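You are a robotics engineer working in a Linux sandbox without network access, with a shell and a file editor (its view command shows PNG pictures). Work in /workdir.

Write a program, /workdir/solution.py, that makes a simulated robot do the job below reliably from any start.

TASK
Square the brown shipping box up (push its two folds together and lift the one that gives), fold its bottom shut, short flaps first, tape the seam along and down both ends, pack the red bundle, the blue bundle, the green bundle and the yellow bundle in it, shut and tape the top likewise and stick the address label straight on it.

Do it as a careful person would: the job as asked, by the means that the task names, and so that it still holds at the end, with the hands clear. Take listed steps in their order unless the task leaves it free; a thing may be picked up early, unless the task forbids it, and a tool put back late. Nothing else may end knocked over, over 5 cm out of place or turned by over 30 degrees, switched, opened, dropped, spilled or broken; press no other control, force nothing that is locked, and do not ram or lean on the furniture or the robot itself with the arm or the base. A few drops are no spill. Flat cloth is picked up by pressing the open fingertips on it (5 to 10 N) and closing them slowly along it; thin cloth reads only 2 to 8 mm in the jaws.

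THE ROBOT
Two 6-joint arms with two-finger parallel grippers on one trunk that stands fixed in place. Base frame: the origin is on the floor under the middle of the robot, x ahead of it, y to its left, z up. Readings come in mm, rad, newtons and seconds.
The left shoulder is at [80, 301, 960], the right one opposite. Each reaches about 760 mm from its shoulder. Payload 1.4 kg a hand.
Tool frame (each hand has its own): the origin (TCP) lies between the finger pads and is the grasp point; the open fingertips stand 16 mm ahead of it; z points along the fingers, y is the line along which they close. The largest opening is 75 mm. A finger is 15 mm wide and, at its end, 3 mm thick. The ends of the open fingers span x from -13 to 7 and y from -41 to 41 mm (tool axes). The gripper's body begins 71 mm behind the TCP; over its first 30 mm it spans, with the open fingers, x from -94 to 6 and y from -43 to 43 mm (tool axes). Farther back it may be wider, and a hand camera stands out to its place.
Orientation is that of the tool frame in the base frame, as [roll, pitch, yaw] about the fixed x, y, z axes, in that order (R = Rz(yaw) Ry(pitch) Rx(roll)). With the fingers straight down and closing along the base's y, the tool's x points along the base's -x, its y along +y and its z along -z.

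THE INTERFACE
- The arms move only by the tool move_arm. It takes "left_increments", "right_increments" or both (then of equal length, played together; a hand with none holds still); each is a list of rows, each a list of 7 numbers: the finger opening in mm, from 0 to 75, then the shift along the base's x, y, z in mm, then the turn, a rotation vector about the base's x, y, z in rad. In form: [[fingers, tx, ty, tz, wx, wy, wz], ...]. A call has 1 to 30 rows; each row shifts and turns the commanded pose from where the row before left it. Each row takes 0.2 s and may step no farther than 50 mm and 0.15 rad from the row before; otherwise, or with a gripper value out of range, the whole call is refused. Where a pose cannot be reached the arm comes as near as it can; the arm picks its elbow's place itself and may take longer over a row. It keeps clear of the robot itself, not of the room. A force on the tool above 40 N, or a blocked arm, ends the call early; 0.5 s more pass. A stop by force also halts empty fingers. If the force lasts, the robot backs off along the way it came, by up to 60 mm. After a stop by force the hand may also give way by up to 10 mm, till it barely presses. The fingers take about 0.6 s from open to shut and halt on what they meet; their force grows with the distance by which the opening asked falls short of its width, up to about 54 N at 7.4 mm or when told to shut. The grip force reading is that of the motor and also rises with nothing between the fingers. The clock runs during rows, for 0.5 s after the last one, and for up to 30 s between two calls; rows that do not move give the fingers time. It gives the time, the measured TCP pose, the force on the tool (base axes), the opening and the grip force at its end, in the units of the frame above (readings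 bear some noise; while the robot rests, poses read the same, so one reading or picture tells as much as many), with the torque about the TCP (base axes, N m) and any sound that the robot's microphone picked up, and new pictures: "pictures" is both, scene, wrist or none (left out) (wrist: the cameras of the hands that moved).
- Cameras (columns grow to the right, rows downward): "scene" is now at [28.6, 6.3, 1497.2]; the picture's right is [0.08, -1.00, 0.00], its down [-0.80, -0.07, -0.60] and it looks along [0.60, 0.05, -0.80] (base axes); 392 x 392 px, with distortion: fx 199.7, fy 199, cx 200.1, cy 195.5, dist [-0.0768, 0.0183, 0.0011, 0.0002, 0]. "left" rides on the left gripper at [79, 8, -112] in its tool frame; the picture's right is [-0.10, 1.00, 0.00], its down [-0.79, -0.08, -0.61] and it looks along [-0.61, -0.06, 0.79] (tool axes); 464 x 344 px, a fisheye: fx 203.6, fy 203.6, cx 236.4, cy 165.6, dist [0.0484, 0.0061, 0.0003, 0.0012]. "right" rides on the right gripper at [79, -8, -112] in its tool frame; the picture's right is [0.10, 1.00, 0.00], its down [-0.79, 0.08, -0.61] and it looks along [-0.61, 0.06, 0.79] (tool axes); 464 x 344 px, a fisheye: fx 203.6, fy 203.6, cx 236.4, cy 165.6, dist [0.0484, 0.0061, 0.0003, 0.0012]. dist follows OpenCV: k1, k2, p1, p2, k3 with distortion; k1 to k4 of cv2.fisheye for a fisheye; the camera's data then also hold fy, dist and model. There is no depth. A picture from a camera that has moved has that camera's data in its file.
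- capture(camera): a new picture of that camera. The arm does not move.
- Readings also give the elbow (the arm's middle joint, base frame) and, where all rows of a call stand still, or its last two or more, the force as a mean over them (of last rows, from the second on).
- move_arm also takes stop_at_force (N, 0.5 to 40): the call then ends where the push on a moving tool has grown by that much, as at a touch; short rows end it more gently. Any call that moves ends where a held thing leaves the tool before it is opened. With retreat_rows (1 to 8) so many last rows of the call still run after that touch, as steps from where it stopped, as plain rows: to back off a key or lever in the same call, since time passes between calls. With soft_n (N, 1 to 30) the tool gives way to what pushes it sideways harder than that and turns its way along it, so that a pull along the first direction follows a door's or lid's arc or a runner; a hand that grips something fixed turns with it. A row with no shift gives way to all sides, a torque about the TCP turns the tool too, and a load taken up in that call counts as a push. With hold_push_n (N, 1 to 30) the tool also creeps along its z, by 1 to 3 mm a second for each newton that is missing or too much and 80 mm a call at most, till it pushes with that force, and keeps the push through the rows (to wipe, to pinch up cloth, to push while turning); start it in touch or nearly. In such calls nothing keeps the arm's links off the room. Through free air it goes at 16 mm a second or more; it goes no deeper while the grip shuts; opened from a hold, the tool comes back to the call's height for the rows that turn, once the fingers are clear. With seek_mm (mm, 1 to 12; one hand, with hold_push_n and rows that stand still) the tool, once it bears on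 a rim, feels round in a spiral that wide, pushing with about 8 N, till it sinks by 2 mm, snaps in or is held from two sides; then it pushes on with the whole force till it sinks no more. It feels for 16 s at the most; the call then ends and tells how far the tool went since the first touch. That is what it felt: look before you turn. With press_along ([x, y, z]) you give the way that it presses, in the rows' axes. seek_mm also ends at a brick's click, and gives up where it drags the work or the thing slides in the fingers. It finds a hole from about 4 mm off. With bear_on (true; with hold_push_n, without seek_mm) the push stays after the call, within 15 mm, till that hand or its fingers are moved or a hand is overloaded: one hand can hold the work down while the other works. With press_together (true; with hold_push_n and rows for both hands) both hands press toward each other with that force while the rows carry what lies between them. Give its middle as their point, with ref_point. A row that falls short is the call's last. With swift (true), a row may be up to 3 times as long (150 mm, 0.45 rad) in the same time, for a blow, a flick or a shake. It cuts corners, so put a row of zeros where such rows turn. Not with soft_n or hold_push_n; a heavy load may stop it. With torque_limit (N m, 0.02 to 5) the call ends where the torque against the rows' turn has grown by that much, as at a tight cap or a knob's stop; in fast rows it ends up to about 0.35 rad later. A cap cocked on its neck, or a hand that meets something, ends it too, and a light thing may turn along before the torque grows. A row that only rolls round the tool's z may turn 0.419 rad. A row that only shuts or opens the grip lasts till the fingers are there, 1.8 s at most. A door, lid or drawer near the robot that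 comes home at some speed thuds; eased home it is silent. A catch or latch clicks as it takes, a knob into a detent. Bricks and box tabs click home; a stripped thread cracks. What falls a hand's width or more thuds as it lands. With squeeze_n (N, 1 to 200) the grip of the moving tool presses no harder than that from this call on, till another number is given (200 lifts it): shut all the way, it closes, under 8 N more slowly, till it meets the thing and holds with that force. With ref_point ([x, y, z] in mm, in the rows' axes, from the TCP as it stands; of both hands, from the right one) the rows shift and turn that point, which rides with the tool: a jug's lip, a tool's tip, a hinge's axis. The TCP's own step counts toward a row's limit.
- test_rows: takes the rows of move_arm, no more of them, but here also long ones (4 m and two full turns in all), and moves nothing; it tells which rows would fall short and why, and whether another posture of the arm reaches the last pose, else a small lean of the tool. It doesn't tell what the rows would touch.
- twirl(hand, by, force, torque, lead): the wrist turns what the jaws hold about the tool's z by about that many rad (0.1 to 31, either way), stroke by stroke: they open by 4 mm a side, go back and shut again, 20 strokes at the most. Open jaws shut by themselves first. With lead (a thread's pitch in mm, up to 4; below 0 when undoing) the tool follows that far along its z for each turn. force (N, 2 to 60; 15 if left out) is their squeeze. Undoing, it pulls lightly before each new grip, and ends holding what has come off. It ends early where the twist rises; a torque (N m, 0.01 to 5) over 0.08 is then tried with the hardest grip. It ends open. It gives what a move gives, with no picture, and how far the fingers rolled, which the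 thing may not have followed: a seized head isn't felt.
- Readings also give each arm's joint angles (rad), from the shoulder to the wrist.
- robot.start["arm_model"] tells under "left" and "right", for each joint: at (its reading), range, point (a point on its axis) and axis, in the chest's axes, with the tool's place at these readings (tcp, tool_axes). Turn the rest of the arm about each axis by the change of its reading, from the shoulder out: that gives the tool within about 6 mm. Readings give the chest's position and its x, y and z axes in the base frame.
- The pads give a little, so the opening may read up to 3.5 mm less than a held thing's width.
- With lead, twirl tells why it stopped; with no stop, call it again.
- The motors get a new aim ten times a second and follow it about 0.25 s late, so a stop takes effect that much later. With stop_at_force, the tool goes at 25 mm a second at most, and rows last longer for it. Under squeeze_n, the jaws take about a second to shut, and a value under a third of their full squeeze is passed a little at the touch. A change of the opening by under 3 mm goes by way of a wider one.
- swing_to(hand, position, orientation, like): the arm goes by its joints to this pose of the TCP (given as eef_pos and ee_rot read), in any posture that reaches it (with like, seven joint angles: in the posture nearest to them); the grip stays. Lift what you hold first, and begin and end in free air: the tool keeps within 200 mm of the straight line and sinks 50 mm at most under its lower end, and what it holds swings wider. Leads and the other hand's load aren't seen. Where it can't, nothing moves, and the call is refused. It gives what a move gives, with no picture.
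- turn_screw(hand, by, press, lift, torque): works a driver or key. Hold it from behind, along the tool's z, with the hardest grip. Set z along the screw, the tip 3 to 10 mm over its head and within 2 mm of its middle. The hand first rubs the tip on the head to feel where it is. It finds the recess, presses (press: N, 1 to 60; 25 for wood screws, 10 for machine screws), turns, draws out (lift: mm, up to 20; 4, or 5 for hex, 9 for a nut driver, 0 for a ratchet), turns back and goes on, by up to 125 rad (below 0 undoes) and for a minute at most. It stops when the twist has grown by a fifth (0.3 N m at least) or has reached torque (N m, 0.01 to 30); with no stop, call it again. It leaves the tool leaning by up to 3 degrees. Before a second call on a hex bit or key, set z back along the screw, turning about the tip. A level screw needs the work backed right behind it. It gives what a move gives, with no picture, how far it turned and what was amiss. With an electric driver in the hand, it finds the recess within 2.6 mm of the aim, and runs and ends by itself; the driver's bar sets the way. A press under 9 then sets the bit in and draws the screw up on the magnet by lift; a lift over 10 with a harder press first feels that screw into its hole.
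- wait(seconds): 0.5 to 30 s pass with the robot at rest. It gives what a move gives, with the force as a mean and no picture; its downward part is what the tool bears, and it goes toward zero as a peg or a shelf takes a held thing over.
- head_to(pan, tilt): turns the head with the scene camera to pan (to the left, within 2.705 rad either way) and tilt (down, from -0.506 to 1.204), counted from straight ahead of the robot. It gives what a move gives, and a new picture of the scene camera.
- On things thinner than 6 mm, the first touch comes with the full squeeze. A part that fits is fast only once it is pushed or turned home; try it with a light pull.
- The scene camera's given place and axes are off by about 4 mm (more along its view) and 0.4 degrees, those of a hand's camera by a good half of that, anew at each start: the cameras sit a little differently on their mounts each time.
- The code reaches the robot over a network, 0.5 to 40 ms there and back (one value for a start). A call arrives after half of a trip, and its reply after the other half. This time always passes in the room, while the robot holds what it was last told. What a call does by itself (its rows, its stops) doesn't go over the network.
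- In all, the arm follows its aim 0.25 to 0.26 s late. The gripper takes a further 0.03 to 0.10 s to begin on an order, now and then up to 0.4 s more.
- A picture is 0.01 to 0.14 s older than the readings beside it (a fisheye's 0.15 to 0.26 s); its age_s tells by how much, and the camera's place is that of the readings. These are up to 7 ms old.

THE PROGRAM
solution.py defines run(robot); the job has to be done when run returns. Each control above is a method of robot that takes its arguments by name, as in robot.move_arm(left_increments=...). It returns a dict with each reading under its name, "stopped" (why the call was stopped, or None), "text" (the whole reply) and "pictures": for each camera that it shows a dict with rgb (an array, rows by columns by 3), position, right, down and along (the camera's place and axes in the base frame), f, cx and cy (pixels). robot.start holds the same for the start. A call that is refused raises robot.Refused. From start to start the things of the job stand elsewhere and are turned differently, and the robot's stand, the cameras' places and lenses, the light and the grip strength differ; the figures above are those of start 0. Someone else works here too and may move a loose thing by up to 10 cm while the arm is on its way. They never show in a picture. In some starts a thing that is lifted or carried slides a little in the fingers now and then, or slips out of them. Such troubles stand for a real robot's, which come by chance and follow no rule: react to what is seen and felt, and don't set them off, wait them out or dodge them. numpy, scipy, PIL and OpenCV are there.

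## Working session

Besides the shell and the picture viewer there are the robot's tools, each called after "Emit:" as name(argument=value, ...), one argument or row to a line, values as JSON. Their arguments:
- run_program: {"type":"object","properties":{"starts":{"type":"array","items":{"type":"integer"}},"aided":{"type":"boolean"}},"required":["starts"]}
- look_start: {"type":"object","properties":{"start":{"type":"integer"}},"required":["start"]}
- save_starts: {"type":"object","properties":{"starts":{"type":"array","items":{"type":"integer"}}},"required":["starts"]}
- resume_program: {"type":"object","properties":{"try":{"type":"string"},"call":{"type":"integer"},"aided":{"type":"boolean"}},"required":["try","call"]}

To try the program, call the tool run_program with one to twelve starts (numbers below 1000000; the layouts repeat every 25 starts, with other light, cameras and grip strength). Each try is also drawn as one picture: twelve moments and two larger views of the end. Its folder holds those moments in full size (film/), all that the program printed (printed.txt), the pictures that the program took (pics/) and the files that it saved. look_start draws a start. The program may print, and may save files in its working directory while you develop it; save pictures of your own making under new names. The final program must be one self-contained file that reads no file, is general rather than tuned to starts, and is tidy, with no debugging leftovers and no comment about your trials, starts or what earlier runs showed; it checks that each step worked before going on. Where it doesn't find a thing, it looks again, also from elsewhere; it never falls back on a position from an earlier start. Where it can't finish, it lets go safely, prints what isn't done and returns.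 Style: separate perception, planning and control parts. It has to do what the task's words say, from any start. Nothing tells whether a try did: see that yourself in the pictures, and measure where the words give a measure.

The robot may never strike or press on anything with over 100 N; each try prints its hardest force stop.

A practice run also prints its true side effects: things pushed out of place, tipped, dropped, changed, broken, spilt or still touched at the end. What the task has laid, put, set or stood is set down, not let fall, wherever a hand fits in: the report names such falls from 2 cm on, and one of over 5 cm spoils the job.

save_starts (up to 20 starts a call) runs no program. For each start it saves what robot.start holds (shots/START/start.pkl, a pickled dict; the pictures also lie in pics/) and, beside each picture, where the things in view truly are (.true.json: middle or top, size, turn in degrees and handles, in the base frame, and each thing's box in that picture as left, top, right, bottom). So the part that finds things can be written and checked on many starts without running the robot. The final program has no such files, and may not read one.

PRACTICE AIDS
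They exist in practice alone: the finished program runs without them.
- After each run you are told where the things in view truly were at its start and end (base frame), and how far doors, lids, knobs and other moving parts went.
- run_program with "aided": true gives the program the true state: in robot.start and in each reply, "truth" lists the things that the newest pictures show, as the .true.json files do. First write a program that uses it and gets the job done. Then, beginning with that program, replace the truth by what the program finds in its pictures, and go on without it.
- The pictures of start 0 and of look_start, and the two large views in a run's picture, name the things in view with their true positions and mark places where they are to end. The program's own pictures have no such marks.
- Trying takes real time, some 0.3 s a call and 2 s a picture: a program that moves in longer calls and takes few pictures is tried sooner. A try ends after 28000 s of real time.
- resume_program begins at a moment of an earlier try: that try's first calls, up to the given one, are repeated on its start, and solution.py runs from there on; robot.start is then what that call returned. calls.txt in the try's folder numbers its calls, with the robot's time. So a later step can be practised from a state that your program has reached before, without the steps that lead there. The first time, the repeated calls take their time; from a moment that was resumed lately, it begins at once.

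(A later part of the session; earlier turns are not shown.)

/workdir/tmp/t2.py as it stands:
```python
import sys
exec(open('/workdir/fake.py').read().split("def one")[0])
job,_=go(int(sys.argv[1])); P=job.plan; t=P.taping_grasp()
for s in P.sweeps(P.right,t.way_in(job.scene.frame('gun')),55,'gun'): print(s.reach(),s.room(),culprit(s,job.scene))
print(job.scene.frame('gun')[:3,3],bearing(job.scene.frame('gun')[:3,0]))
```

```bash
cd /workdir; cat src/f_control.py src/g0_handling.py
```

```text
# ============================================================================
# Control
# ============================================================================
class Arm:
    """One arm: its calibrated kinematics, its readings and what it was last told."""
    FLEX = np.radians([0, 0.055, 0.02, 0.45, 0, 0])      # unsensed bending, rad per N m
    PLAY = np.radians([0, 0, 0, 0, 0.3, 0.45])           # play that a load takes up
    LAG = vec(5, 7, 10, 10, 11, 10) / 1000               # how far friction lets a joint trail,
    LOAD_LAG = vec(1.5, 1.5, 1.5, 6, 6, 6) / 1000        # and by how much more for each N m
    DROOP = vec(0, 2, 5, 0, 0, 0) / 1000
    STIFFNESS = vec(80, 80, 80, 10, 10, 10)              # N m per rad

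    def __init__(self, name, model, reply):
        self.name = name
        self.side = 1 if name == "left" else -1
        self.chain = Chain(model, np.array(reply["chest position"]))
        self.offsets, self.shift, self.mount = np.zeros(6), np.zeros(3), np.eye(4)
        self.carry(None)
        self.push_point = TIP
        self.trim = np.zeros(6)
        self.read(reply)
        self.grip = min(self.width, OPEN)
        self.rebase()

    def read(self, reply):
        n = self.name
        self.q = np.array(reply[n + "_joint angles"])[Chain.USED]
        self.reported = pose(reply[n + "_eef_pos"], Rotation.from_euler("xyz", reply[n + "_ee_rot"]).as_matrix())
        self.force = np.array(reply.get(n + "_mean force", reply[n + "_ft_force"]))
        self.width = reply[n + "_grip_width"]

    def carry(self, thing, grasp=None, load=None):
        """Note what the hand holds: its name, the tool's pose in its frame, and its middle and weight."""
        self.thing, self.grasp = thing, grasp
        self.held = [part.at(inv(grasp)) for part in PARTS[thing]] if thing else []
        self.load = load and (apply(inv(grasp), load[0]), load[1])

    @property
    def idle(self):
        return not (self.thing or self.push.any())

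    @property
    def burdened(self):
        return bool(self.load) and self.load[1] > 2

    def rebase(self):
        """Take the arm's aim to be where it now stands."""
        self.aimed, self.trend = self.q.copy(), np.zeros(6)
        self.push = self.pushing = EASE     # force to exert, in base axes, and how far it has been built up
        self.told = self.chain.forward(self.q)[0]

    def torques(self, q, own=True):
        T, points, axes = self.chain.forward(q)
        weights = [((T @ (*self.load[0], 1))[..., :3], self.load[1], 6)] if self.load else []
        if own:
            weights += [((T @ (-40, 0, -110, 1))[..., :3], 8.8, 6), (points[..., 4, :], 3.9, 4),
                        (points[..., 3, :], 5.9, 3), (points[..., 2, :], 12.8, 2)]
        torque = np.zeros(np.shape(q))
        for place, newtons, joints in weights:
            lever = (place[..., None, :] - points) / 1000
            torque += newtons * (lever[..., 0] * axes[..., 1] - lever[..., 1] * axes[..., 0]) * (np.arange(6) < joints)
        return torque

    def sag(self, q):
        torque = self.torques(q)
        return self.FLEX * torque + self.PLAY * np.tanh(torque / 0.1)

    def yielding(self, q, arrived):
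        """How far beyond q the motors have to aim in order to get there, or to stay once friction helps."""
        T, points, axes = self.chain.forward(q)
        pushing = np.cross(axes, apply(T, self.push_point) - points) @ self.pushing / 1000
        bearing_up = pushing - self.torques(q, own=False)
        trend = -0.6 * np.tanh(bearing_up / 0.2) if arrived else self.trend
        friction = (self.LAG + self.LOAD_LAG * np.abs(pushing - self.torques(q))) * trend
        return self.trim - self.DROOP + friction + bearing_up / self.STIFFNESS

    def pose_at(self, q):
        return pose(self.shift) @ self.chain.forward(q + self.offsets + self.sag(q))[0]

    @property
    def pose(self):
        return self.pose_at(self.q)

    @property
    def goal(self):
        return self.pose_at(self.aimed)

    def solve(self, T, rough=False):
        """Joint readings that put the true tool at T; out of range if there are none."""
        q = self.chain.inverse(pose(-self.shift) @ T) - self.offsets
        return q if rough else q - self.sag(q)

    def nearest(self, T):
        return np.clip(self.solve(T), self.chain.lo + 0.03, self.chain.hi - 0.03)

    def outline(self, track, width=None, held=None):
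        """Middles and radii of balls that outline the arm, the hand and what it holds, for each posture."""
        T, points, axes = self.chain.forward(track + self.offsets + self.sag(track))
        local = np.vstack([hand_outline(round(self.width if width is None else width)),
                           *(p.filling() for p in (self.held if held is None else held))])
        middles = np.concatenate([limb_outline(points, axes, self.chain.sense), apply(T, local)], -2)
        return middles + self.shift, np.r_[LIMB_RADII, np.zeros(len(local))]

    def row(self, q, push=None, arrived=False):
        """The next row of a move, so that the joints come to rest at q."""
        if push is not None:
            self.push = push
        self.trend = np.clip(self.trend + (q - self.aimed) / 0.006, -1, 1)
        self.trim = self.trim * math.exp(-np.abs(q - self.aimed).max() / 0.5)
        self.aimed = q
        change = self.push - self.pushing
        self.pushing = self.pushing + change * min(1, 3.0 / max(np.linalg.norm(change), 0.1))
        ahead = np.clip(q + self.yielding(q, arrived), self.chain.lo, self.chain.hi)
        T, before = self.chain.forward(ahead)[0], self.told
        far, turn = gap(before, T)
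        self.told = T = blend(before, T, min(1, 49 / max(far, 1), 0.147 / max(turn, 0.01)))
        return [float(v) for v in (self.grip, *(T[:3, 3] - before[:3, 3]), *rotvec(T[:3, :3] @ before[:3, :3].T))]


class Rig:
    """Both arms and the cameras, in true (calibrated) coordinates."""

    def __init__(self, robot, scene):
        self.robot, self.scene = robot, scene
        self.arms = {h: Arm(h, robot.start["arm_model"][h], robot.start) for h in HANDS}
        self.left, self.right = self.arms["left"], self.arms["right"]
        self.head_mount = np.eye(4)
        self.reply, self.heard, self.adrift, self.rested = robot.start, "", set(), True

    def note(self, reply):
        self.heard += str(reply.get("heard") or "")
        if "left_eef_pos" in reply:
            self.reply = reply
            for arm in self.arms.values():
                arm.read(reply)
        return reply

    def adopt(self, calibration):
        self.head_mount = calibration.error(calibration.result("scene"))
        for name, arm in self.arms.items():
            arm.offsets, arm.shift, mount = np.split(calibration.result(name), (6, 9))
            arm.mount = calibration.error(mount)

    def turn_head(self, pan):
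        self.note(self.robot.head_to(pan=pan, tilt=0.99))
        self.wait(0.5)

    def view(self, camera, show_held=False):
        if camera != "scene" and not self.rested:       # its pictures come late, and would show the arm still swinging
            self.wait(0.5)
        view = View(self.note(self.robot.capture(camera=camera))["pictures"][camera], camera)
        if camera == "scene":
            view.pose = view.nominal @ self.head_mount
        else:
            arm = self.arms[camera]
            view.q, view.nominal = arm.q + arm.sag(arm.q), inv(arm.reported) @ view.pose
            view.pose = arm.pose @ view.nominal @ arm.mount
        for arm in self.arms.values():
            view.hide(*arm.outline(arm.q, held=() if show_held else None))
        return view

    def play(self, tracks, rest=0, **options):
        """Run tracks ({arm: [(joints, push), ...]}) together."""
        count = max(len(t) for t in tracks.values()) + rest
        for first in range(0, count, 28):
            part = {a: [t[min(i, len(t) - 1)] for i in range(first, min(first + 28, count))] for a, t in tracks.items()}
            stopped, aims = self.send(part, **options)
            if stopped and "blocked;" in stopped and any(a.burdened for a in self.arms.values()):
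                stopped, _ = self.send({arm: [end] * 6 for arm, end in aims.items()})   # its sag may pass for a block
            if stopped:
                raise Trouble(f"the robot stopped a move ({stopped})")

    def send(self, tracks, **options):
        """One call. Tells why it was stopped, if it was, and where the arms were to end."""
        rows = {arm: [arm.row(*stop) for stop in track] for arm, track in tracks.items()}
        if any(arm.burdened for arm in tracks):
            for arm in tracks:
                rows[arm] += [arm.row(arm.aimed), arm.row(arm.aimed, arrived=arm.burdened)]
        aims = {arm: (arm.aimed, arm.push) for arm in self.arms.values()}
        reply = self.note(self.robot.move_arm(**{a.name + "_increments": r for a, r in rows.items()}, **options))
        self.rested = False
        stopped = reply["stopped"] or ("out of reach" if "hand out of reach" in reply["text"] else None)
        if stopped:
            self.adrift = set(self.arms.values())
            for arm in self.adrift:
                arm.rebase()
        return stopped, aims

    def anchor(self):
        """Rows count from the robot's commanded pose, which a stop leaves uncertain: set it outright."""
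        for arm in sorted(self.adrift, key=lambda a: a.side):
            with suppress(self.robot.Refused):
                turn = Rotation.from_matrix(arm.told[:3, :3]).as_euler("xyz")
                reply = self.robot.swing_to(hand=arm.name, position=arm.told[:3, 3].tolist(), orientation=turn.tolist(),
                                            like=list(self.reply[arm.name + "_joint angles"]))
                if not self.note(reply)["stopped"]:
                    self.adrift.remove(arm)

    def move(self, paths, step=30.0, **options):
        """Straight lines through {arm: stop or stops}, by step mm a row. A stop is a pose or (pose, push)."""
        stops = {a: [(a.goal, a.push)] for a in paths}
        for arm, path in paths.items():
            for stop in path if isinstance(path, list) else [path]:
                stops[arm].append(stop if isinstance(stop, tuple) else (stop, stops[arm][-1][1]))
        tracks = {a: [] for a in paths}
        for k in range(1, max(len(p) for p in stops.values())):
            legs = {a: (*p[min(k - 1, len(p) - 1)], *p[min(k, len(p) - 1)]) for a, p in stops.items()}
            far, turn, harder = np.max([(*gap(A, B), np.linalg.norm(b - a)) for A, a, B, b in legs.values()], axis=0)
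            count = max(1, math.ceil(max(far / step, turn / min(0.12, step / 200), harder / 3)))
            for arm, (A, push_a, B, push_b) in legs.items():
                for s in np.arange(1, count + 1) / count:
                    q = arm.solve(blend(A, B, s))
                    if arm.chain.slack(q) < -0.1:
                        raise Trouble(f"the {arm.name} arm can't reach {B[:3, 3].round()}")
                    tracks[arm].append((np.clip(q, arm.chain.lo, arm.chain.hi), (1 - s) * push_a + s * push_b))
        self.play(tracks, **options)

    def travel(self, goals, without=()):
        """Go to tool poses ({arm: pose}) by a way that touches nothing."""
        self.anchor()
        ends = {arm: arm.solve(T) for arm, T in goals.items() if np.greater(gap(arm.goal, T), (1, 0.01)).any()}
        for arm, q in ends.items():
            if arm.chain.slack(q) < -0.05:
                raise NoRoom(f"the {arm.name} arm can't reach {goals[arm][:3, 3].round()}")
        for stage in routes((self.left, self.right), ends, self.scene.blocks(*without)):
            self.play({arm: list(zip(track[1:])) for arm, track in stage.items()}, rest=1)

    def jaws(self, widths, rows=3, **options):
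        for arm, width in widths.items():
            arm.grip = float(width)
        self.play({a: [(a.aimed,)] * rows for a in widths}, **options)

    def press(self, pushes, rest=1):
        """Change the pushes ({arm: force}) on the spot."""
        self.move({arm: (arm.goal, push) for arm, push in pushes.items()}, rest=rest)

    def wait(self, seconds):
        self.note(self.robot.wait(seconds=seconds))
        self.rested = True

    def settle(self, *arms, within=2.0, rounds=2):
        """In free air: take out what the arms still lie off their goals."""
        for _ in range(rounds):
            off = [a for a in arms if max(np.multiply(gap(a.pose, a.goal), (1, 120))) > within]
            if not off:
                return
            for arm in off:
                arm.trim = arm.trim + 0.8 * (arm.aimed - arm.q)
            self.play({a: [(a.aimed,)] for a in off})


# ============================================================================
# Control: looking, grasping and recovering
# ============================================================================
class Handler:
    """What all steps of the job share."""
    GRIPPED = {"gun": (22, (110, 10, 0), 4.0), **{c: (44, (0, 0, 0), 0.8) for c in BUNDLES}}   # width, middle, weight

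    def __init__(self, robot):
        self.scene = Scene()
        self.rig, self.eyes = Rig(robot, self.scene), Eyes(self.scene)
        self.arms = self.left, self.right = self.rig.left, self.rig.right
        self.plan = Planner(self.left, self.right, self.scene)

    def attempt(self, step, *args, tries=4):
        """Do a step; if it goes wrong, let go and begin it anew from what is seen."""
        for remaining in reversed(range(tries)):
            try:
                return step(*args)
            except Trouble as trouble:
                if not remaining or isinstance(trouble, Spoilt):
                    raise
                print(f"Trying again: {trouble}.")
                self.let_go()

    def let_go(self):
        """Stop pushing, back off, and set down whatever is still held."""
        rig = self.rig
        for arm in self.arms:
            if arm.thing and abs(arm.width - self.GRIPPED[arm.thing][0]) > 10:
                arm.carry(None)
            arm.grip = arm.grip if arm.thing else max(arm.grip, min(arm.width + 14, OPEN))
        with suppress(Trouble):
            rig.press({arm: EASE for arm in self.arms}, rest=3)
        with suppress(Trouble):
            rig.move({arm: self.plan.way_out(arm) for arm in self.arms}, step=15)
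        for arm in self.arms:
            if arm.thing:
                with suppress(Trouble):
                    self.set_aside(arm)
        with suppress(Trouble):
            self.park(*(arm for arm in self.arms if not arm.thing))

    def park(self, *arms):
        self.rig.travel({arm: self.plan.parked(arm) for arm in arms})

    def views(self, *arms, show_held=False):
        return [self.rig.view(camera, show_held) for camera in ("scene", *(arm.name for arm in arms))]

    def locate(self, name, *arms):
        """Find a thing with the scene camera and these arms' cameras; if need be, look again from elsewhere."""
        if name == "box":       # the hands' cameras are too close to it to be of much use
            sighting = self.eyes.find(name, self.views())
            if sighting and sighting.shown > 0.4:
                return True
        if self.eyes.find(name, self.views(*arms)):
            return True
        self.park(*(arm for arm in self.arms if arm.idle))
        for pan in (0.0, 0.4, -0.4):
            self.rig.turn_head(pan)
            found = self.eyes.find(name, self.views())
            if found:
                break
        self.rig.turn_head(0.0)
        if not found:
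            raise Trouble(f"the {NAMES[name]} isn't to be seen")
        return False

    def approach(self, name, planning, *args):
        """Bring the hands close to a thing, and look again from there: it may have been moved meanwhile."""
        self.locate(name)
        for _ in range(4):
            plan, before = planning(*args), self.scene.frame(name)
            self.hover(plan, before)
            if self.locate(name, *plan.arms) and np.less(gap(before, self.scene.frame(name)), (18, 0.12)).all():
                plan = planning(*args)
                if np.greater([gap(t.arm.goal, t.at(self.scene.frame(name), 1)) for t in plan.touches], (45, 0.3)).any():
                    self.hover(plan, self.scene.frame(name))
                self.reach(plan, self.scene.frame(name), 1)
                self.rig.settle(*plan.arms)
                return plan
        raise Trouble(f"the {NAMES[name]} doesn't stay where it was seen")

    def hover(self, plan, frame):
        goals = {arm: self.plan.parked(arm) for arm in self.arms if arm.idle}
        for touch in plan.touches:
            goals[touch.arm], touch.arm.grip = touch.at(frame, 1), touch.width
        self.rig.travel(goals)

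    def reach(self, plan, frame, off=0.0, step=15, **options):
        for touch in plan.touches:
            touch.arm.grip = touch.width
        self.rig.move({t.arm: t.at(frame, off) for t in plan.touches}, step, **options)

    def follow(self, plan, step=15):
        self.rig.move({t.arm: [t.at(frame) for frame in plan.way] for t in plan.touches}, step, rest=2)

    def pick(self, name, planning, *args):
        plan = self.approach(name, planning, *args)
        (touch,), (arm,), frame = plan.touches, plan.arms, self.scene.frame(name)
        self.reach(plan, frame, rest=1)
        self.rig.settle(arm, within=3)
        self.rig.jaws({arm: SHUT}, rows=5)
        width, middle, weight = self.GRIPPED[name]
        if abs(arm.width - width) > 6:
            raise Trouble(f"the jaws shut to {arm.width:.0f} mm on the {NAMES[name]}")
        del self.scene.places[name]
        arm.carry(name, touch.local, (middle, weight))
        self.rig.move({arm: [shifted(touch.at(frame), EZ * 20), touch.at(frame, 1)]}, 15)
        return plan

    def check_grasp(self, arm):
        grasp = self.eyes.grasp(arm, self.views(arm, show_held=True))
        far, turn = gap(grasp, arm.grasp)
        arm.carry(arm.thing, grasp, self.GRIPPED[arm.thing][1:])
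        if far > 30 or turn > 0.25:
            raise Trouble(f"the {NAMES[arm.thing]} has slid in the jaws")

    def put(self, arm, place):
        name = arm.thing
        touch = Touch(arm, arm.grasp, arm.width + 16)
        self.rig.travel({arm: touch.at(place, 1)})
        self.rig.settle(arm)
        self.rig.move({arm: [shifted(touch.at(place), EZ * 20), shifted(touch.at(place), -EZ)]}, 12, rest=1)
        self.release(arm, touch.width)
        self.scene.put(name, place)
        self.rig.move({arm: touch.at(place, 1)}, 20)

    def release(self, arm, width):
        arm.carry(None)
        self.rig.press({arm: EASE})
        self.rig.jaws({arm: width})

    def set_aside(self, arm):
        grasp = [(0, Touch(arm, arm.grasp, arm.width + 16))]
        places = self.plan.free_places(arm.thing, self.plan.work_zone())
        places += [(place, cost + 40) for place, cost in self.plan.free_places(arm.thing, [])]
        self.put(arm, self.plan.move(arm.thing, places, grasp).way[0])

    def shift(self, name, zone, for_use=False):
        """Take a bundle or the gun out of the zone, or at least nearer."""
        try:
            plan = self.pick(name, lambda: self.plan.move(name, self.plan.free_places(name, zone, for_use)))
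        except NoRoom:
            if name == "gun" or self.plan.grasps(name):
                raise
            self.drag(name, self.approach(name, self.plan.rake, name, zone), 5)
        else:
            self.put(plan.arms[0], plan.way[0])

    def clear(self, zone, names):
        """Make room: move these things out of the zone."""
        for _ in range(12):
            self.park(*self.arms)
            view = self.views()
            blocking = [n for n in names if self.eyes.find(n, view) and self.plan.in_the_way(n, zone)]
            if not blocking:
                return
            for name in blocking:
                with suppress(NoRoom):
                    self.shift(name, zone)
                    break
            else:
                return

    def drag(self, name, plan, newtons):
        """Press on a thing and slide it over the table."""
        frame = self.scene.frame(name)
        self.reach(plan, frame, step=12)
        for arm in plan.arms:
            arm.push_point = NAIL
        self.rig.press({arm: -EZ * newtons for arm in plan.arms}, rest=2)
        ahead = {t.arm: (t.at(plan.way[-1]) - t.at(frame))[:3, 3] for t in plan.touches}
        self.rig.press({arm: newtons * (0.3 * way / max(np.linalg.norm(way), 20) - EZ) for arm, way in ahead.items()}, rest=0)
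        self.follow(plan, 12)
        self.rig.press({arm: -EZ * newtons for arm in plan.arms})
        self.rig.press({arm: EASE for arm in plan.arms})
        self.scene.put(name, plan.way[-1])
        self.rig.move({t.arm: [shifted(t.arm.goal, EZ * 15), t.at(plan.way[-1], 1)] for t in plan.touches}, 15)
```

```bash
cd /workdir; cat src/d_planning.py src/e0_handling.py; cat exp/harness.py exp/j.py exp/t2.py; cat ed.py
```

```text
# ============================================================================
# Planning: reach, clearance and routes
# ============================================================================
class Trouble(Exception):
    """A step can't be done or didn't work."""


class NoRoom(Trouble):
    """No plan was found; nothing has moved."""


class Spoilt(Trouble):
    """Trying again won't mend it."""


ROOMY = 25.0                        # more clearance than this is of no further use, mm
MM_PER_RAD = 160.0                  # makes a joint's slack comparable to a clearance


def clearance(points, radii, blocks):
    """The least distance between balls (last axis) and blocks."""
    least = np.full(points.shape[:-2], 3 * ROOMY)
    low, high = points.reshape(-1, 3).min(0) - 100, points.reshape(-1, 3).max(0) + 100
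    for block in blocks:
        corners = block.corners()
        if (corners.max(0) > low).all() and (corners.min(0) < high).all():
            least = np.minimum(least, (block.distance(points) - radii).min(-1))
    return least


def arm_clearance(arm, track, blocks, width=None, held=None):
    """How far the arm stays from the blocks, the robot's body and itself, at each posture of the track."""
    points, radii = arm.outline(track, width, held)
    hand = points[:, len(LIMB_RADII):]
    upper_arm = np.array([cdist(h, p[:6]).min() for h, p in zip(hand, points)]) - LIMB_RADII[0]
    return np.minimum(upper_arm, clearance(points[:, 3:], radii[3:], blocks + BODY))


def arms_apart(arm, track, other, other_track):
    (a, ra), (b, rb) = arm.outline(track), other.outline(other_track)
    b = np.broadcast_to(b, (len(a),) + b.shape[1:])
    return np.array([(cdist(p, q) - ra[:, None] - rb).min() for p, q in zip(a, b)]) - 10


class Sweep:
    """Tool poses that an arm has to reach without touching the blocks."""

    def __init__(self, arm, poses, width, blocks=(), held=(), allow=0.0, gain=1.0):
        self.arm, self.width, self.blocks, self.held = arm, width, list(blocks), held
        self.allow, self.gain = allow, gain     # for blocks that have to be approached closely
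        self.track = arm.solve(np.array(poses), rough=True)

    def reach(self):
        return MM_PER_RAD * self.arm.chain.slack(self.track).min()

    def room(self):
        track = self.track - self.arm.sag(self.track)
        return self.gain * (self.allow + arm_clearance(self.arm, track, self.blocks, self.width, self.held).min())


def best_few(options, count, least=3.0):
    """Of options (plan, cost, sweeps), those with the most reach and room to spare for their cost: (merit, plan)."""
    reached = [(min(ROOMY, *(s.reach() for s in sweeps)), cost, plan, sweeps) for plan, cost, sweeps in options]
    best, bar = [], -np.inf
    for spare, cost, plan, sweeps in sorted(reached, key=lambda r: r[1] - r[0]):
        for sweep in sweeps:
            if spare >= least and spare - cost > bar:
                spare = min(spare, sweep.room())
        if spare >= least and spare - cost > bar:
            best = sorted(best + [(spare - cost, plan)], key=lambda b: -b[0])[:count]
            bar = best[-1][0] if len(best) == count else bar
    return best


def choose(options, what):
    for _, plan in best_few(options, 1):
        return plan
    raise NoRoom(f"there is no room or reach to {what}")


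def joint_track(arm, postures):
    """Straight through postures in joint space, in steps that fit a row."""
    track = [postures[0]]
    for a, b in zip(postures, postures[1:]):
        way = arm.pose_at(np.linspace(a, b, 9))
        far, turn = 8 * np.max([gap(A, B) for A, B in zip(way, way[1:])], axis=0)
        track += list(np.linspace(a, b, 1 + math.ceil(max(1, far / 44, turn / 0.13, *np.abs(b - a) / 0.16)))[1:])
    return np.array(track)


def detours(arm, start, end):
    """Lists of via postures, the shortest first."""
    A, B = arm.pose_at(start), arm.pose_at(end)
    yield []
    for back, up in ((40, 0), (0, 50), (50, 50), (90, 20), (30, 110), (80, 130), (30, 200)):
        a, b = (arm.nearest(shifted(T, EZ * up - back * T[:3, 2])) for T in (A, B))
        yield from ([a], [b], [a, b])
    random = np.random.default_rng(0)
    for spread in np.linspace(0.15, 0.9, 250):
        a, b = (arm.nearest(shifted(T, (EZ * random.random() - T[:3, 2] * random.random()) * 90)) for T in (A, B))
        s = random.uniform(0.2, 0.8)
        middle = (1 - s) * a + s * b + spread * (random.normal(size=6) * 0.7 + (0, -0.5, -0.2, 0, 0, 0))
        yield [a, np.clip(middle, arm.chain.lo + 0.1, arm.chain.hi - 0.1), b]


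def easing(arm, track, room):
    """By how much a track beats the clearance that it should gain on leaving its ends."""
    way = np.r_[0, np.cumsum(np.linalg.norm(np.diff(arm.pose_at(track)[:, :3, 3], axis=0), axis=1))]
    wanted = np.minimum(ROOMY, np.minimum(min(room[0], 15) + 0.12 * way, min(room[-1], 15) + 0.12 * (way[-1] - way)))
    return (room - wanted).min() + 3


def route(arm, start, end, blocks, other=None, other_posture=None):
    """A joint track that keeps clear of the blocks and the other arm, or None."""
    for vias in detours(arm, start, end):
        track = joint_track(arm, [start, *vias, end])
        for probe in (track, resampled(track, 3 * len(track))):
            if easing(arm, probe, arm_clearance(arm, probe, blocks)) < 0:
                break
        else:
            if other is None or easing(arm, track, arms_apart(arm, track, other, other_posture[None])) >= 0:
                return track
    return None


def resampled(track, count):
    s = np.linspace(0, len(track) - 1, count)
    return np.column_stack([np.interp(s, np.arange(len(track)), joint) for joint in track.T])


def routes(arms, ends, blocks):
    """Stages ({arm: track}) that take the arms to their end postures: together if they can, else in turn."""
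    left, right = (ends.get(arm, arm.aimed)[None] for arm in arms)
    if arms_apart(arms[0], left, arms[1], right)[0] < 0:
        raise NoRoom("the arms would meet")
    if len(ends) == 2:
        tracks = {arm: route(arm, arm.aimed, end, blocks) for arm, end in ends.items()}
        if all(t is not None for t in tracks.values()):
            count = max(len(t) for t in tracks.values())
            (a, ta), (b, tb) = ((arm, resampled(t, count)) for arm, t in tracks.items())
            apart = arms_apart(a, ta, b, tb)
            if apart.min() >= min(ROOMY, apart[0] - 3, apart[-1] - 3):
                return [{a: ta, b: tb}]
    for first, second in (arms, arms[::-1]):
        stages = []
        for arm, other, posture in ((first, second, second.aimed), (second, first, ends.get(first, first.aimed))):
            if arm in ends:
                stages.append({arm: route(arm, arm.aimed, ends[arm], blocks, other, posture)})
                if stages[-1][arm] is None:
                    break
        else:
            return stages
    raise NoRoom("there is no free way for the " + " and the ".join(a.name for a in ends) + " arm")


# ============================================================================
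# Planning: moving things about on the table
# ============================================================================
class Touch:
    """A hand on a thing: its pose in the thing's frame, its opening, and its way off in the thing's axes."""

    def __init__(self, arm, local, width, away=None):
        self.arm, self.local, self.width = arm, local, width
        self.away = 45 * EZ - 30 * local[:3, 2] if away is None else vec(*away)

    def at(self, frame, off=0.0):
        return frame @ shifted(self.local, off * self.away)

    def way_in(self, frame):
        return [self.at(frame, off) for off in (1, 0.6, 0.3, 0)]


class Plan:
    """The hands on a thing, and the frames through which they take it."""

    def __init__(self, touches, way=(), result=None):
        self.touches, self.way, self.result = list(touches), list(way), result
        self.arms = [t.arm for t in self.touches]


def footprint(parts, margin=0.0):
    return np.vstack([type(p)(p.place, 2 * p.half + (0, 2 * margin, 0)).filling(30) for p in parts if p.half[2]])


class TablePlanner:
    """Chooses grasps, and places for the flat box, the bundles and the tape gun."""
    FIXED = ("leaflet", "feeder")
    TAPING_GRASP = pose((40, 0, -6), ry(-10) @ rz(180) @ DOWN)      # the only way round that reaches the box's ends

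    def __init__(self, left, right, scene):
        self.left, self.right, self.scene = left, right, scene

    @property
    def station(self):
        """Where the box is worked on."""
        return vec(np.clip(self.scene.places["table"][0, 3] + 135, 435, 485), 25, TABLE)

    @staticmethod
    def parked(arm):
        """Out of the scene camera's view."""
        return pose((200, 560 * arm.side, 1000), rz(50 * arm.side) @ DOWN)

    def vantage_points(self):
        """Tool poses from which both hand cameras see the flat box and the instruction card, in varied postures."""
        target = self.scene.box.foot[:3, 3] + (90, 0, 20)

        def looking(arm, x, y, z, roll):
            eye = vec(x, y * arm.side, z)
            return placed(eye, aim(target - eye, -EZ) @ rz(roll * arm.side) @ ry(18), (79, 0, -112))

        cameras = [(450, 400, 930, 0), (450, 280, 1000, 45), (250, 250, 1000, 90),
                   (250, 100, 1000, -90), (250, -50, 1000, 0), (250, 250, 1000, -90)]
        return [{self.left: looking(self.left, *cameras[a]), self.right: looking(self.right, *cameras[b])}
                for a, b in ((2, 5), (1, 3), (0, 4), (4, 0), (3, 1), (5, 2))]

    def way_out(self, arm):
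        """A short straight way to more room."""
        T, things = arm.goal, self.scene.blocks()
        ways = [60 * unit(up * EZ - back * T[:3, 2] + aside * arm.side * EY)
                for up, back, aside in ((1, 0, 0), (1, 1, 0), (0, 1, 0), (1, 0, 2), (1, 1, 1))]
        options = [(shifted(T, way), 0, [Sweep(arm, [shifted(T, way / 2), shifted(T, way)], arm.grip, things, None)])
                   for way in ways]
        return best_few(options, 1, -np.inf)[0][1]

    def sweeps(self, arm, poses, width, *without, held=()):
        """The poses against the things, and against the table, which the hand may come closer to."""
        return [Sweep(arm, poses, width, self.scene.only("table"), allow=1.0, gain=4.0),
                Sweep(arm, poses, width, self.scene.blocks("table", *without), held)]

    def room_at(self, points, places, blocks):
        """For each place of a thing, how far its points stay from the blocks, and its middle from the table's rim."""
        points = apply(np.array(places), points)
        top = self.scene.only("table")[0]
        inside = -top.excess(apply(inv(top.place), points.mean(1)))[:, :2].max(1)
        return np.minimum(inside - 48, clearance(points, 0, blocks))

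    def in_the_way(self, name, zone):
        return clearance(apply(self.scene.frame(name), footprint(PARTS[name])), 0, zone) < 0

    def grasps(self, name, pitches=(15, 30, 42, 50), offsets=(0, -25, -45)):
        """The best ways to take a bundle or the gun where it lies: (merit, touch)."""
        def option(arm, local, width, cost):
            touch = Touch(arm, local, width)
            return touch, cost, self.sweeps(arm, touch.way_in(self.scene.frame(name)), width, name)

        if name == "gun":
            options = [option(self.right, pose((u, 0, -4), ry(-pitch) @ DOWN), width, 0.05 * (pitch - u - width))
                       for pitch, u, width in product(pitches, (30, 10), (55, 42))]
        else:
            options = [option(self.left, pose(R=rz(turn)) @ placed((u, 0, -8), ry(-pitch) @ DOWN, NAIL), width,
                              -0.1 * u - 0.5 * (width - 72))
                       for turn, pitch, u, width in product((0, 180), pitches, offsets, (72, 60))]
        return best_few(options, 8)

    def taping_grasp(self):
        return Touch(self.right, self.TAPING_GRASP, 55, (-8, 0, 58))

    def take_gun(self):
        touch = self.taping_grasp()
        sweeps = self.sweeps(self.right, touch.way_in(self.scene.frame("gun")), touch.width, "gun")
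        return choose([(Plan([touch]), 0, sweeps)], "take the tape gun")

    def free_places(self, name, zone, for_use=False):
        """Places outside the zone, each with a cost that is low if the thing can be taken there for its use."""
        arm, height = (self.right, 29) if name == "gun" else (self.left, 17)
        radii, turns = ((range(230, 561, 25), (-112, -98, -85, -72, -35, 0, 35, 72, 85, 98, 112)) if name == "gun" else
                        (range(270, 511, 30), (-30, 0, 30, 150, 180, 210)))
        places = np.array([pose((*arm.chain.base[:2], TABLE + height), rz(way)) @ pose(EX * radius, rz(turn))
                           for radius in radii for way in np.arange(-70, 70, 1500 / radius) for turn in turns])
        things, points = self.scene.blocks(name, "table"), footprint(PARTS[name])
        places = places[self.room_at(points[::9], places, things + zone) > -20]
        room = np.minimum(self.room_at(points, places, things) - 8, self.room_at(points, places, zone))
        if name == "gun":
            ways = places[:, None] @ np.array(self.taping_grasp().way_in(pose()))
            spare = MM_PER_RAD * arm.chain.slack(arm.solve(ways, rough=True)).min(1)
            spare = np.minimum(spare, arm_clearance(arm, arm.solve(ways[:, -1]), things, 55, ()))
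        else:
            spare = clearance(apply(places, footprint(PARTS[name], 18)), 0, things)
        costs = 12 * ramp(spare, 22, 8) + 20 * (spare < 8) + 6 * ramp(room, 20, 6)
        return [(place, cost) for place, cost, free in zip(places, costs, room > 6) if free and not (for_use and cost > 20)]

    def setting_down(self, name, touch, place):
        return self.sweeps(touch.arm, touch.way_in(place), min(touch.width, 62), name)

    def move(self, name, places, grasps=None):
        """Take a thing to one of the places (with their costs)."""
        now = grasps[0][1].arm.goal if grasps else self.scene.frame(name)
        places = sorted(((place, cost + 0.01 * gap(now, place)[0]) for place, cost in places), key=lambda p: p[1])
        return choose(((Plan([touch], [place]), cost - merit, self.setting_down(name, touch, place))
                       for merit, touch in grasps or self.grasps(name) for place, cost in places[:250]),
                      f"move the {NAMES[name]}")

    def rake(self, name, zone):
        """Press on a bundle that can't be grasped where it lies, and draw it nearer and into line with the arm."""
        arm, now = self.left, self.scene.frame(name)
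        things, out = self.scene.blocks(name, "table"), bearing(now[:3, 3] - arm.chain.base)
        ends = [nudged(now, *(rz(out + way) @ EX * -far)[:2], turn)
                for way, far, turn in product(range(-90, 91, 15), (40, 80, 120, 170), (-50, -25, 0, 25, 50))]
        ways = [between(now, end, 5) for end in ends]
        rooms = [self.room_at(footprint(PARTS[name]), way, things) for way in ways]
        options = []
        for way, room in zip(ways, rooms):
            if room[1:].min() > min(room[0] - 1, 8):
                reach = way[-1][:3, 3] - arm.chain.base
                askew = abs(wrap(bearing(way[-1][:3, 0]) - bearing(reach), 180))
                beside = self.room_at(footprint(PARTS[name], 18), way[-1:], things + zone)[0]
                cost = 0.15 * max(0, math.hypot(*reach[:2]) + 2 * askew - 570) + 12 * ramp(beside, 15, -15)
                for pitch, u in product((30, 45, 55), (-35, 0, 35)):
                    touch = Touch(arm, placed((u, 0, 17), now[:3, :3].T @ rz(out) @ ry(-pitch) @ DOWN, NAIL), 24)
                    poses = [touch.at(now, 1), *(touch.at(frame) for frame in way)]
                    options.append((Plan([touch], way[1:]), cost + abs(u) / 12 + 0.02 * gap(now, way[-1])[0],
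                                    self.sweeps(arm, poses, touch.width, name)))
        return choose(options, f"draw the {NAMES[name]} nearer")



# ---- development harness (never part of the final program) ----
import pickle, sys, traceback, base64, time as _time
np.set_printoptions(precision=1, suppress=True, linewidth=170)
class Proxy:
    def __init__(s,robot):
        s._r=robot; s.start=dict(robot.start); s.start.setdefault('arm_model',MODEL); s.Refused=robot.Refused; s.log=[]; s.truth={}; s.n=N0; s.rig=None; s.job=None; s._keep(robot.start,'start',{})
    def _keep(s,r,name,kw):
        s.seen={}
        for t in r.get('truth',[]) or []: s.seen[t['name'].replace('brown shipping box','').strip() or 'box']=t
        s.truth.update(s.seen); s.log.append(dict(r,call=name,kw=kw,n=s.n,real=_time.time()))
    def state(s):
        if s.rig is None: return None
        st={h:{k:v for k,v in a.__dict__.items() if k!='chain'} for h,a in s.rig.arms.items()}; st['head']=s.rig.head_mount; st['scene']=s.rig.scene.__dict__
        if s.job is not None: st['eyes']={k:v for k,v in s.job.eyes.__dict__.items() if k not in('rig','scene')}
        st['job']={k:v for k,v in s.job.__dict__.items() if k not in('rig','left','right','robot','scene','eyes','plan','arms')} if s.job is not None else {}
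        return pickle.dumps(_plain(st))
    def mark(s):
        if 'state' not in s.log[-1]: s.log[-1]['state']=s.state()
    def __getattr__(s,name):
        f=getattr(s._r,name)
        def g(**kw):
            s.mark(); s.n+=1
            r=f(**kw); s._keep(r,name,kw)
            if r.get('stopped'): print(f'  [{s.n}] STOP',r['stopped'])
            for l in r['text'].split('\n'):
                if not l.startswith(('left_','right_','time','chest','head','left joints allow','right joints allow','pictures','truth','camera')) and l.strip() and name!='capture': print(f'  [{s.n}] !',l[:200])
            return r
        return g
def _plain(x):
    if isinstance(x,dict): return {k:_plain(v) for k,v in x.items()}
    if isinstance(x,(list,tuple)): return type(x)(_plain(v) for v in x)
    if type(x).__name__ in globals() and hasattr(x,'__dict__'): return {'__class':type(x).__name__,**_plain(x.__dict__)}
    return x
def _rich(x):
    if isinstance(x,dict):
        d={k:_rich(v) for k,v in x.items() if k!='__class'}
        if '__class' not in x: return d
        c=globals()[x['__class']]; o=c.__new__(c); o.__dict__.update(d); return o
    if isinstance(x,(list,tuple)): return type(x)(_rich(v) for v in x)
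    return x
CAL={0:dict(left=([-.49,-.55,.11,1.71,-.85,-5.49],[8.5,-3.8,1.5]),right=([.06,-.25,.41,-.21,.59,2.06],[-1,.6,2.5])),
     2:dict(left=([-.47,-.08,-.59,-3.37,-.81,-1.26],[-14.7,0,6.9]),right=([.18,-.34,0,-3.26,1.57,-1.94],[-12.7,3.7,6.2])),
     6:dict(left=([.17,-.42,.82,1.95,.43,-.94],[13.6,.2,3.6]),right=([-.17,-.12,-.74,1.98,-.4,-.58],[7.8,2,2.5]))}
def devrig(P,cal=None,job=None):
    g=job.rig if job else Rig(P,Scene()); P.rig=g; P.job=job
    if cal is not None:
        for h,a in g.arms.items(): a.offsets=np.radians(CAL[cal][h][0]); a.shift=vec(*CAL[cal][h][1])
    if STATE:
        st=_rich(pickle.loads(base64.b64decode(STATE)))
        for h,a in g.arms.items(): a.__dict__.update(st[h])
        g.head_mount=st['head']; g.scene.__dict__.update(st.get('scene',{}))
        if job: job.__dict__.update(st['job']); job.eyes.__dict__.update(st.get('eyes',{}))
    return g
def snap(tag='',*cams):
    P=PROXY; seen={}
    for c in cams or ('scene',):
        P.capture(camera=c); P.log[-1]['tag']=tag; seen.update(P.seen)
    out=[]
    for k,t in sorted(seen.items()):
        if 'now' in t: out.append(''.join(w[0] for w in k.replace('back','k').split())+'=%.0f'%t['now'])
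        elif k=='box': out.append(f"box{t['centre']} yaw{t['yaw']} tilt{t['tilt']}")
    print(f'[{P.n}] t={P.rig.reply["time"]} {tag}:',' '.join(out))
def true_blocks(T=None):
    T=T or PROXY.truth; out={'table':Block(pose((650,0,720)),(900,1500,40))}
    for k,t in T.items():
        if 'bundle' in k or k=='label feeder': out[k]=Block(pose(t['centre'],rz(t['yaw'])),t['size'])
        elif 'flap' in k:
            d=unit(np.subtract(t['centre'],t['pivot'])); out[k]=Block(pose(t['centre'],aim(d,t['axis'])),(164 if k[0] in 'lr' else 234,4,86))
        elif 'wall' in k:
            d=unit(np.subtract(t['centre'],t['pivot'])); out[k]=Block(pose(t['centre'],aim(d,t['axis'])),(101,4,170 if k[0] in 'lr' else 240))
        elif k=='blue tape gun' and t['centre'][2]<775:
            G=pose(t['handles'][0],rz(t['yaw'])); out['roll']=Block(G@pose((129,27,0)),(100,100,58)); out['handle']=Block(G,(122,22,32))
    return out
def near(limit=6):
    for h,a in PROXY.rig.arms.items():
        loc=hand_outline(round(a.width)); pts=apply(a.pose,loc)
        o=[f'{k}:{d.min():.0f}@{loc[d.argmin()].round()}' for k,b in true_blocks().items() for d in [b.distance(pts)] if d.min()<limit]
        if o: print('   near',h,*o)
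def where(tag=''):
    g=PROXY.rig
    print(f'[{PROXY.n}] {tag}',*[f"| {h[0]} {a.pose[:3,3]} e{a.pose[:3,3]-a.goal[:3,3]} r{rotvec(a.pose[:3,:3]@a.goal[:3,:3].T)*57.3} F{a.force} w{a.width}" for h,a in g.arms.items()])
_row=Arm.row
def _marked(a,*q,**k): PROXY.mark(); return _row(a,*q,**k)
Arm.row=_marked
def run(robot):
    global PROXY
    P=PROXY=Proxy(robot); old=sys.stdout; sys.stdout=open('out.txt','w',buffering=1); t0=_time.time()
    try: main(P)
    except BaseException: traceback.print_exc(file=sys.stdout)
    finally:
        P.mark(); print('END call',P.n,'real',round(_time.time()-t0),'cpu',round(_time.process_time()))
        for r in P.log:
            r['pictures']={c:dict(p,rgb=cv2.imencode('.jpg',p['rgb'],[1,96,cv2.IMWRITE_JPEG_SAMPLING_FACTOR,cv2.IMWRITE_JPEG_SAMPLING_FACTOR_444])[1]) for c,p in (r.get('pictures') or {}).items()}
        pickle.dump(P.log,open('log.pkl','wb')); sys.stdout=old
def boxpose():
    T=PROXY.truth; f=vec(*T['box']['centre']); k=vec(*T['back wall']['centre'])
    return (f+k)/2, wrap(T['box']['yaw'],180)
ROL=vec(235,-30,0)
def gun(c,s,a,h,th):
    u=-s*math.cos(rad(th))-EZ*math.sin(rad(th)); v=-s*math.sin(rad(th))+EZ*math.cos(rad(th))
    return placed(c+s*a+EZ*h,np.column_stack([u,v,np.cross(u,v)]),ROL)
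def gunpose(P):
    t=P.truth['blue tape gun']; print('   gun',{k:t[k] for k in('centre','yaw','tilt','handles','foot_top_z')})
def tell(name):
    t=PROXY.seen.get(name) or dict(PROXY.truth[name],stale=1); print('   ',name,*[f'{k}={t[k]}' for k in('centre','size','yaw','tilt','foot_top_z','stale') if k in t])
def true_frame(name):
    T=PROXY.seen
    if name+' bundle' in T: t=T[name+' bundle']; return pose(t['centre'],rz(t['yaw']+180))
    if name=='gun' and 'blue tape gun' in T: t=T['blue tape gun']; return placed(t['centre'],rz(t['yaw']),(87,19,0))
    if name=='feeder' and 'address label' in T: t=T['address label']; return pose(t['centre'],rz(t['yaw']+90))
    if name=='box':
        for a,b in(('box','back wall'),('left wall','right wall')):
            if a in T and b in T: return pose((vec(*T[a]['centre'])+T[b]['centre'])/2,rz(PROXY.truth['box']['yaw']))
def angles():
    return ' '.join(''.join(w[0] for w in k.replace('back','k').split()[:2])+'%.0f'%t['now'] for k,t in sorted(PROXY.seen.items()) if 'now' in t and abs(t['now'])>2 and k not in('back wall','right wall'))+(' tilt%d'%PROXY.seen['box']['tilt'] if 'box' in PROXY.seen else '')
_find=Eyes.find
def _found(e,name,views,*a,**k):
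    b=e.scene.frame(name) if e.scene.knows(name) else None
    ok=_find(e,name,views,*a,**k); T=true_frame(name); s=''
    if ok:
        A=e.scene.frame(name)
        if b is not None and name!='box' and gap(A,b)[0]<3 and len(views)==1: return ok
        s=f'{A[:2,3].round().astype(int)} {bearing(A[:3,0]):.0f}'+('' if b is None else f' moved{gap(A,b)[0]:.0f}')
        if T is not None: s+=f' err{np.r_[(A-T)[:2,3],wrap(bearing(A[:3,0])-bearing(T[:3,0]),90 if name=="box" else 360)].round().astype(int)}'
    if VERBOSE or not ok: print(f'[{PROXY.n}] see{len(views)} {name}',s or 'NOT FOUND',angles() if name=='box' else '')
    return ok
Eyes.find=_found; VERBOSE=False
def jobrun(P,first=0,last=99,after=None):
    global VERBOSE
    job=Job(P); devrig(P,job=job)
    for k,(what,step,*args) in enumerate(job.steps()):
        if first<=k<=last:
            VERBOSE=k>0; print(f'== {k} {what} [{P.n}] t={job.rig.reply["time"]:.0f}'); job.attempt(step,*args,tries=TRIES)
            if after: after(job,k)
    return job
TRIES=3
_sh=Eyes.shear
def _s(e,*a):
    r=_sh(e,*a); print(f'[{PROXY.n}] shear {r:.0f}',angles()); return r
Eyes.shear=_s
def main(P):
    jobrun(P,FIRST,LAST,after=lambda job,k:k>1 and snap(str(k)))
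_tp=Eyes.tape
def _t(e,*a):
    r=_tp(e,*a); print(f'[{PROXY.n}] tape',''.join('.#'[int(x)] for x in r)); return r
Eyes.tape=_t
def main(P):
    job=Job(P); devrig(P,job=job); rig=job.rig; L,R=job.arms
    rests=job.scene.box.upper; jobs={L:(2,rests[2]-8,90),R:(3,-8,90)}
    plan=job.plan.flaps(jobs)
    def show(t):
        P.capture(camera='scene'); P.log[-1]['tag']=str(t); F=job.scene.box.foot
        b=true_frame('box')
        print(t,*[f'{a.name[0]} {apply(inv(F)@a.pose,NAIL).round()} F{(F[:3,:3].T@a.force).round()}' for a in job.arms],
          ' '.join(''.join(w[0] for w in k.replace('back','k').split()[:2])+'%.1f'%t['now'] for k,t in sorted(P.seen.items()) if 'now' in t and k not in('back wall','right wall') and abs(t['now'])>.3),
          None if b is None else apply(inv(F),b[:3,3]).round(),P.seen.get('box',{}).get('tilt'))
    show('start')
    for a in (3,6,9,12,15,18,21,24,27):
        job.fold(plan,{R:([a],0)}); show(a)
    job.fold(plan,{R:([10,-8],0)}); show('back')
import glob
def path(f): return glob.glob('/workdir/src/'+f+'*')[0] if '/' not in f else '/workdir/'+f
def sub(f,*pairs):
    s=open(path(f)).read()
    for a,b in zip(pairs[::2],pairs[1::2]):
        assert a in s,(f,a); s=s.replace(a,b,1)
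    open(path(f),'w').write(s)
def span(f,a,b,new):
    """replace from a up to (not including) b"""
    s=open(path(f)).read(); i=s.index(a); j=s.index(b,i+1) if b else len(s); open(path(f),'w').write(s[:i]+new+s[j:])
def method(f,name,new):
    """replace a def (any indentation)"""
    import re
    s=open(path(f)).read(); m=re.search(r'^( *)def '+name+r'\(',s,re.M); e=re.compile(r'\n+(?= {0,%d}\S)|\n*\Z'%len(m[1])).search(s,m.end())
    open(path(f),'w').write(s[:m.start()]+new.strip('\n')+s[e.start():])
```

```bash
cd /workdir; cat trace.py flapsat.py show.py brief.py; grep -v "see1\|see2" runs/053_start0/out.txt | cut -c1-170 | tail -50
```

```text
# trace.py RUN A B : hand poses, errors and forces per call
exec(open('/workdir/dev.py').read())
L=pickle.load(open(rundir(sys.argv[1])+'/log.pkl','rb')); A=arms(); I=lambda v:'('+' '.join('%.0f'%x for x in v)+')'
for r in L:
    if int(sys.argv[2])<=r['n']<=int(sys.argv[3]) and r['call'] in('move_arm','wait') and r.get('state'):
        st=pickle.loads(r['state']); o=[]
        for a in A:
            if a.name+'_increments' in r['kw'] or r['call']=='wait' or os.environ.get('BOTH'):
                a.__dict__.update({k:v for k,v in st[a.name].items() if k!='held'}); a.read(r)
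                o.append(f"{a.name[0]}{I(a.pose[:3,3])} e{I((a.pose-a.goal)[:3,3])} r{I(rotvec(a.pose[:3,:3]@a.goal[:3,:3].T)*57.3)} P{I(a.pushing)} F{I(a.force)} w{a.width:.0f}"+(f' q{I(np.degrees(a.q))}' if len(sys.argv)>4 else ''))
        print(r['n'],f"t{r['time']:.0f}",*o,r.get('heard') or '')
# flapsat.py RUN A B : true angles of the upper flaps (far, near, left, right), shear and box pose at each scene picture
exec(open('/workdir/dev.py').read())
from fake import rich
L=pickle.load(open(rundir(sys.argv[1])+'/log.pkl','rb'))
for r in L:
    if r['call']=='capture' and int(sys.argv[2])<=r['n']<=int(sys.argv[3]) and r.get('state'):
        box=rich(pickle.loads(r['state']))['scene']['box']; T={t['name'].replace('brown shipping box','').strip():t for t in r['truth']}
        end='top' if box.lower==Carton.SHUT else 'bottom'; fl={}
        for k,t in T.items():
            if end+' flap' in k:
                p=apply(inv(box.foot),t['pivot']); fl[(0 if p[0]>0 else 1) if k[0] in 'lr' else (2 if p[1]>0 else 3)]=t['now']
        c=[(vec(*T[a]['centre'])+T[b]['centre'])/2 for a,b in(('','back wall'),('left wall','right wall')) if a in T and b in T]
        print(r['n'],*r['pictures'],[fl.get(k) for k in range(4)],'shear',[T[k]['now'] for k in('left wall','right wall') if k in T][:1],*c[:1],T.get('') and (wrap(T['']['yaw'],180),T['']['tilt']),'model',box.foot[:2,3].round(),round(box.yaw),[(k[:3],apply(inv(box.foot),t['centre']).round().astype(int).tolist()) for k,t in T.items() if 'bundle' in k and len(sys.argv)>4 and np.hypot(*(box.foot[:2,3]-t['centre'][:2]))<150])
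# usage: show.py [run] [cols] [scale] [call numbers...]  -> tmp/a.png, montage of tagged pictures
exec(open('/workdir/dev.py').read())
a=sys.argv[1:]+['']*3; L=load(a[0] if a[0] not in('','-') else None); sel=[int(x) for x in a[3:] if x]; ims=[]
for r in L:
    if (r['n'] in sel) if sel else 'tag' in r:
        for c,p in r['pictures'].items():
            if c=='scene':
                v=View(p); u=v.project(vec(450,0,850)); k=p['f']*.58
                im=cv2.warpAffine(p['rgb'],np.float32([[k/232,0,u[0]-k],[0,k/232,u[1]-k*172/232]]),(464,344),flags=cv2.INTER_CUBIC|cv2.WARP_INVERSE_MAP)
            else: im=p['rgb'][::-1,::-1].copy()
            cv2.putText(im,f"{r['n']} {r.get('tag','')}",(4,14),0,.5,(255,255,0)); ims.append(im)
save('a',grid(ims,int(a[1] or 3)),float(a[2] or 1))
# brief.py [run] [tail]: step calls, troubles and the last lines of each try
import sys,glob,re,os
n=sys.argv[1] if len(sys.argv)>1 and sys.argv[1]!='-' else sorted(os.listdir('/workdir/runs'))[-1][:3]; tail=int(sys.argv[2]) if len(sys.argv)>2 else 8
for d in sorted(glob.glob(f'/workdir/runs/{n}*')):
    L=[re.sub(r' +',' ',l.rstrip()).replace('[ ','[').replace(' ]',']') for l in open(d+'/out.txt')]
    print('##',d.split('/')[-1],' '.join(m[1]+'@'+m[2] for l in L for m in [re.match(r'== (\d+).*\[(\d+)\]',l)] if m))
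    tb=[m[1] for l in L for m in [re.search(r'File "solution.py", line \d+, in (\S+)',l)] if m][4:]
    i=next((k for k,l in enumerate(L) if l.startswith('Traceback')),None)
    if i is not None: L=L[:i]+['>'.join(tb)]+L[-2:]
    L=[l for l in L if 'heard: rip' not in l and '! stopped' not in l and 'see1' not in l and 'stops so far' not in l]; last=''
    for k,l in enumerate(L):
        m=re.search(r'\[(\d+)\]',l); last=m[0] if m else last
        if k>=len(L)-tail or re.search(r'^Trying|^Not |^Giv|^NOTE|\] ! (?!heard: snap)|tape .*(#\.|\.#)|moved([4-9]\d|\d\d\d)',l): print(('' if m else last)+l[:190])
== 8 packing the blue bundle [302] t=513
[327] t=545.6 8: kbf=90 ktf=6 kw=92 box[398.0, 7.0, 793.0] yaw153.0 tilt90 fbf=90 ftf=-0 lbf=90 ltf=-0 lw=88 rtf=-1
== 9 packing the green bundle [327] t=546
[385] t=620.0 9: kbf=90 ktf=6 kw=92 box[406.0, 5.0, 793.0] yaw152.0 tilt90 ftf=-0 lbf=90 ltf=-1 lw=88 rtf=-1 rw=88
== 10 packing the yellow bundle [385] t=620
[411] t=652.5 10: ktf=6 kw=92 box[409.0, 2.0, 793.0] yaw153.0 tilt90 fbf=90 ftf=-0 lbf=90 ltf=-1 lw=88 rtf=-1 rw=88
== 11 folding the top shut [411] t=652
  [428] STOP stopped in row 28 (left hand): the arm was blocked (hand on something outside); the commanded pose is now the measured one
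  [428] ! stops so far: 1
  [428] ! stopped in row 28 (left hand): the arm was blocked (hand on something outside); the commanded pose is now the measured one
Trying again: the robot stopped a move (stopped in row 28 (left hand): the arm was blocked (hand on something outside); the commanded pose is now the measured one).
  [429] ! stops so far: 1
  [430] ! stops so far: 1
  [431] ! stops so far: 1
  [432] ! stops so far: 1
  [433] ! stops so far: 1
Trying again: there is no room or reach to turn the box by a flap.
  [436] ! stops so far: 1
Traceback (most recent call last):
  File "solution.py", line 2333, in run
    try: main(P)
         ~~~~^^^
  File "solution.py", line 2387, in main
    jobrun(P,FIRST,LAST,after=lambda job,k:k>1 and snap(str(k)))
    ~~~~~~^^^^^^^^^^^^^^^^^^^^^^^^^^^^^^^^^^^^^^^^^^^^^^^^^^^^^^
  File "solution.py", line 2378, in jobrun
    VERBOSE=k>0; print(f'== {k} {what} [{P.n}] t={job.rig.reply["time"]:.0f}'); job.attempt(step,*args,tries=TRIES)
                                                                                ~~~~~~~~~~~^^^^^^^^^^^^^^^^^^^^^^^^
  File "solution.py", line 1674, in attempt
    return step(*args)
  File "solution.py", line 2011, in fold_flaps
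    self.fold_short_flaps()
    ~~~~~~~~~~~~~~~~~~~~~^^
  File "solution.py", line 2019, in fold_short_flaps
    self.bring_box(self.plan.feet(-86), (40, 0.2))
    ~~~~~~~~~~~~~~^^^^^^^^^^^^^^^^^^^^^^^^^^^^^^^^
  File "solution.py", line 1966, in bring_box
    self.swing(feet[0][0])
    ~~~~~~~~~~^^^^^^^^^^^^
  File "solution.py", line 1972, in swing
    plan = self.approach("box", *planning)
  File "solution.py", line 1728, in approach
    plan, before = planning(*args), self.scene.frame(name)
                   ~~~~~~~~^^^^^^^
  File "solution.py", line 1309, in pinch
    return choose(options, "turn the box by a flap")
  File "solution.py", line 901, in choose
    raise NoRoom(f"there is no room or reach to {what}")
<run_path>.NoRoom: there is no room or reach to turn the box by a flap
END call 438 real 928 cpu 77
```

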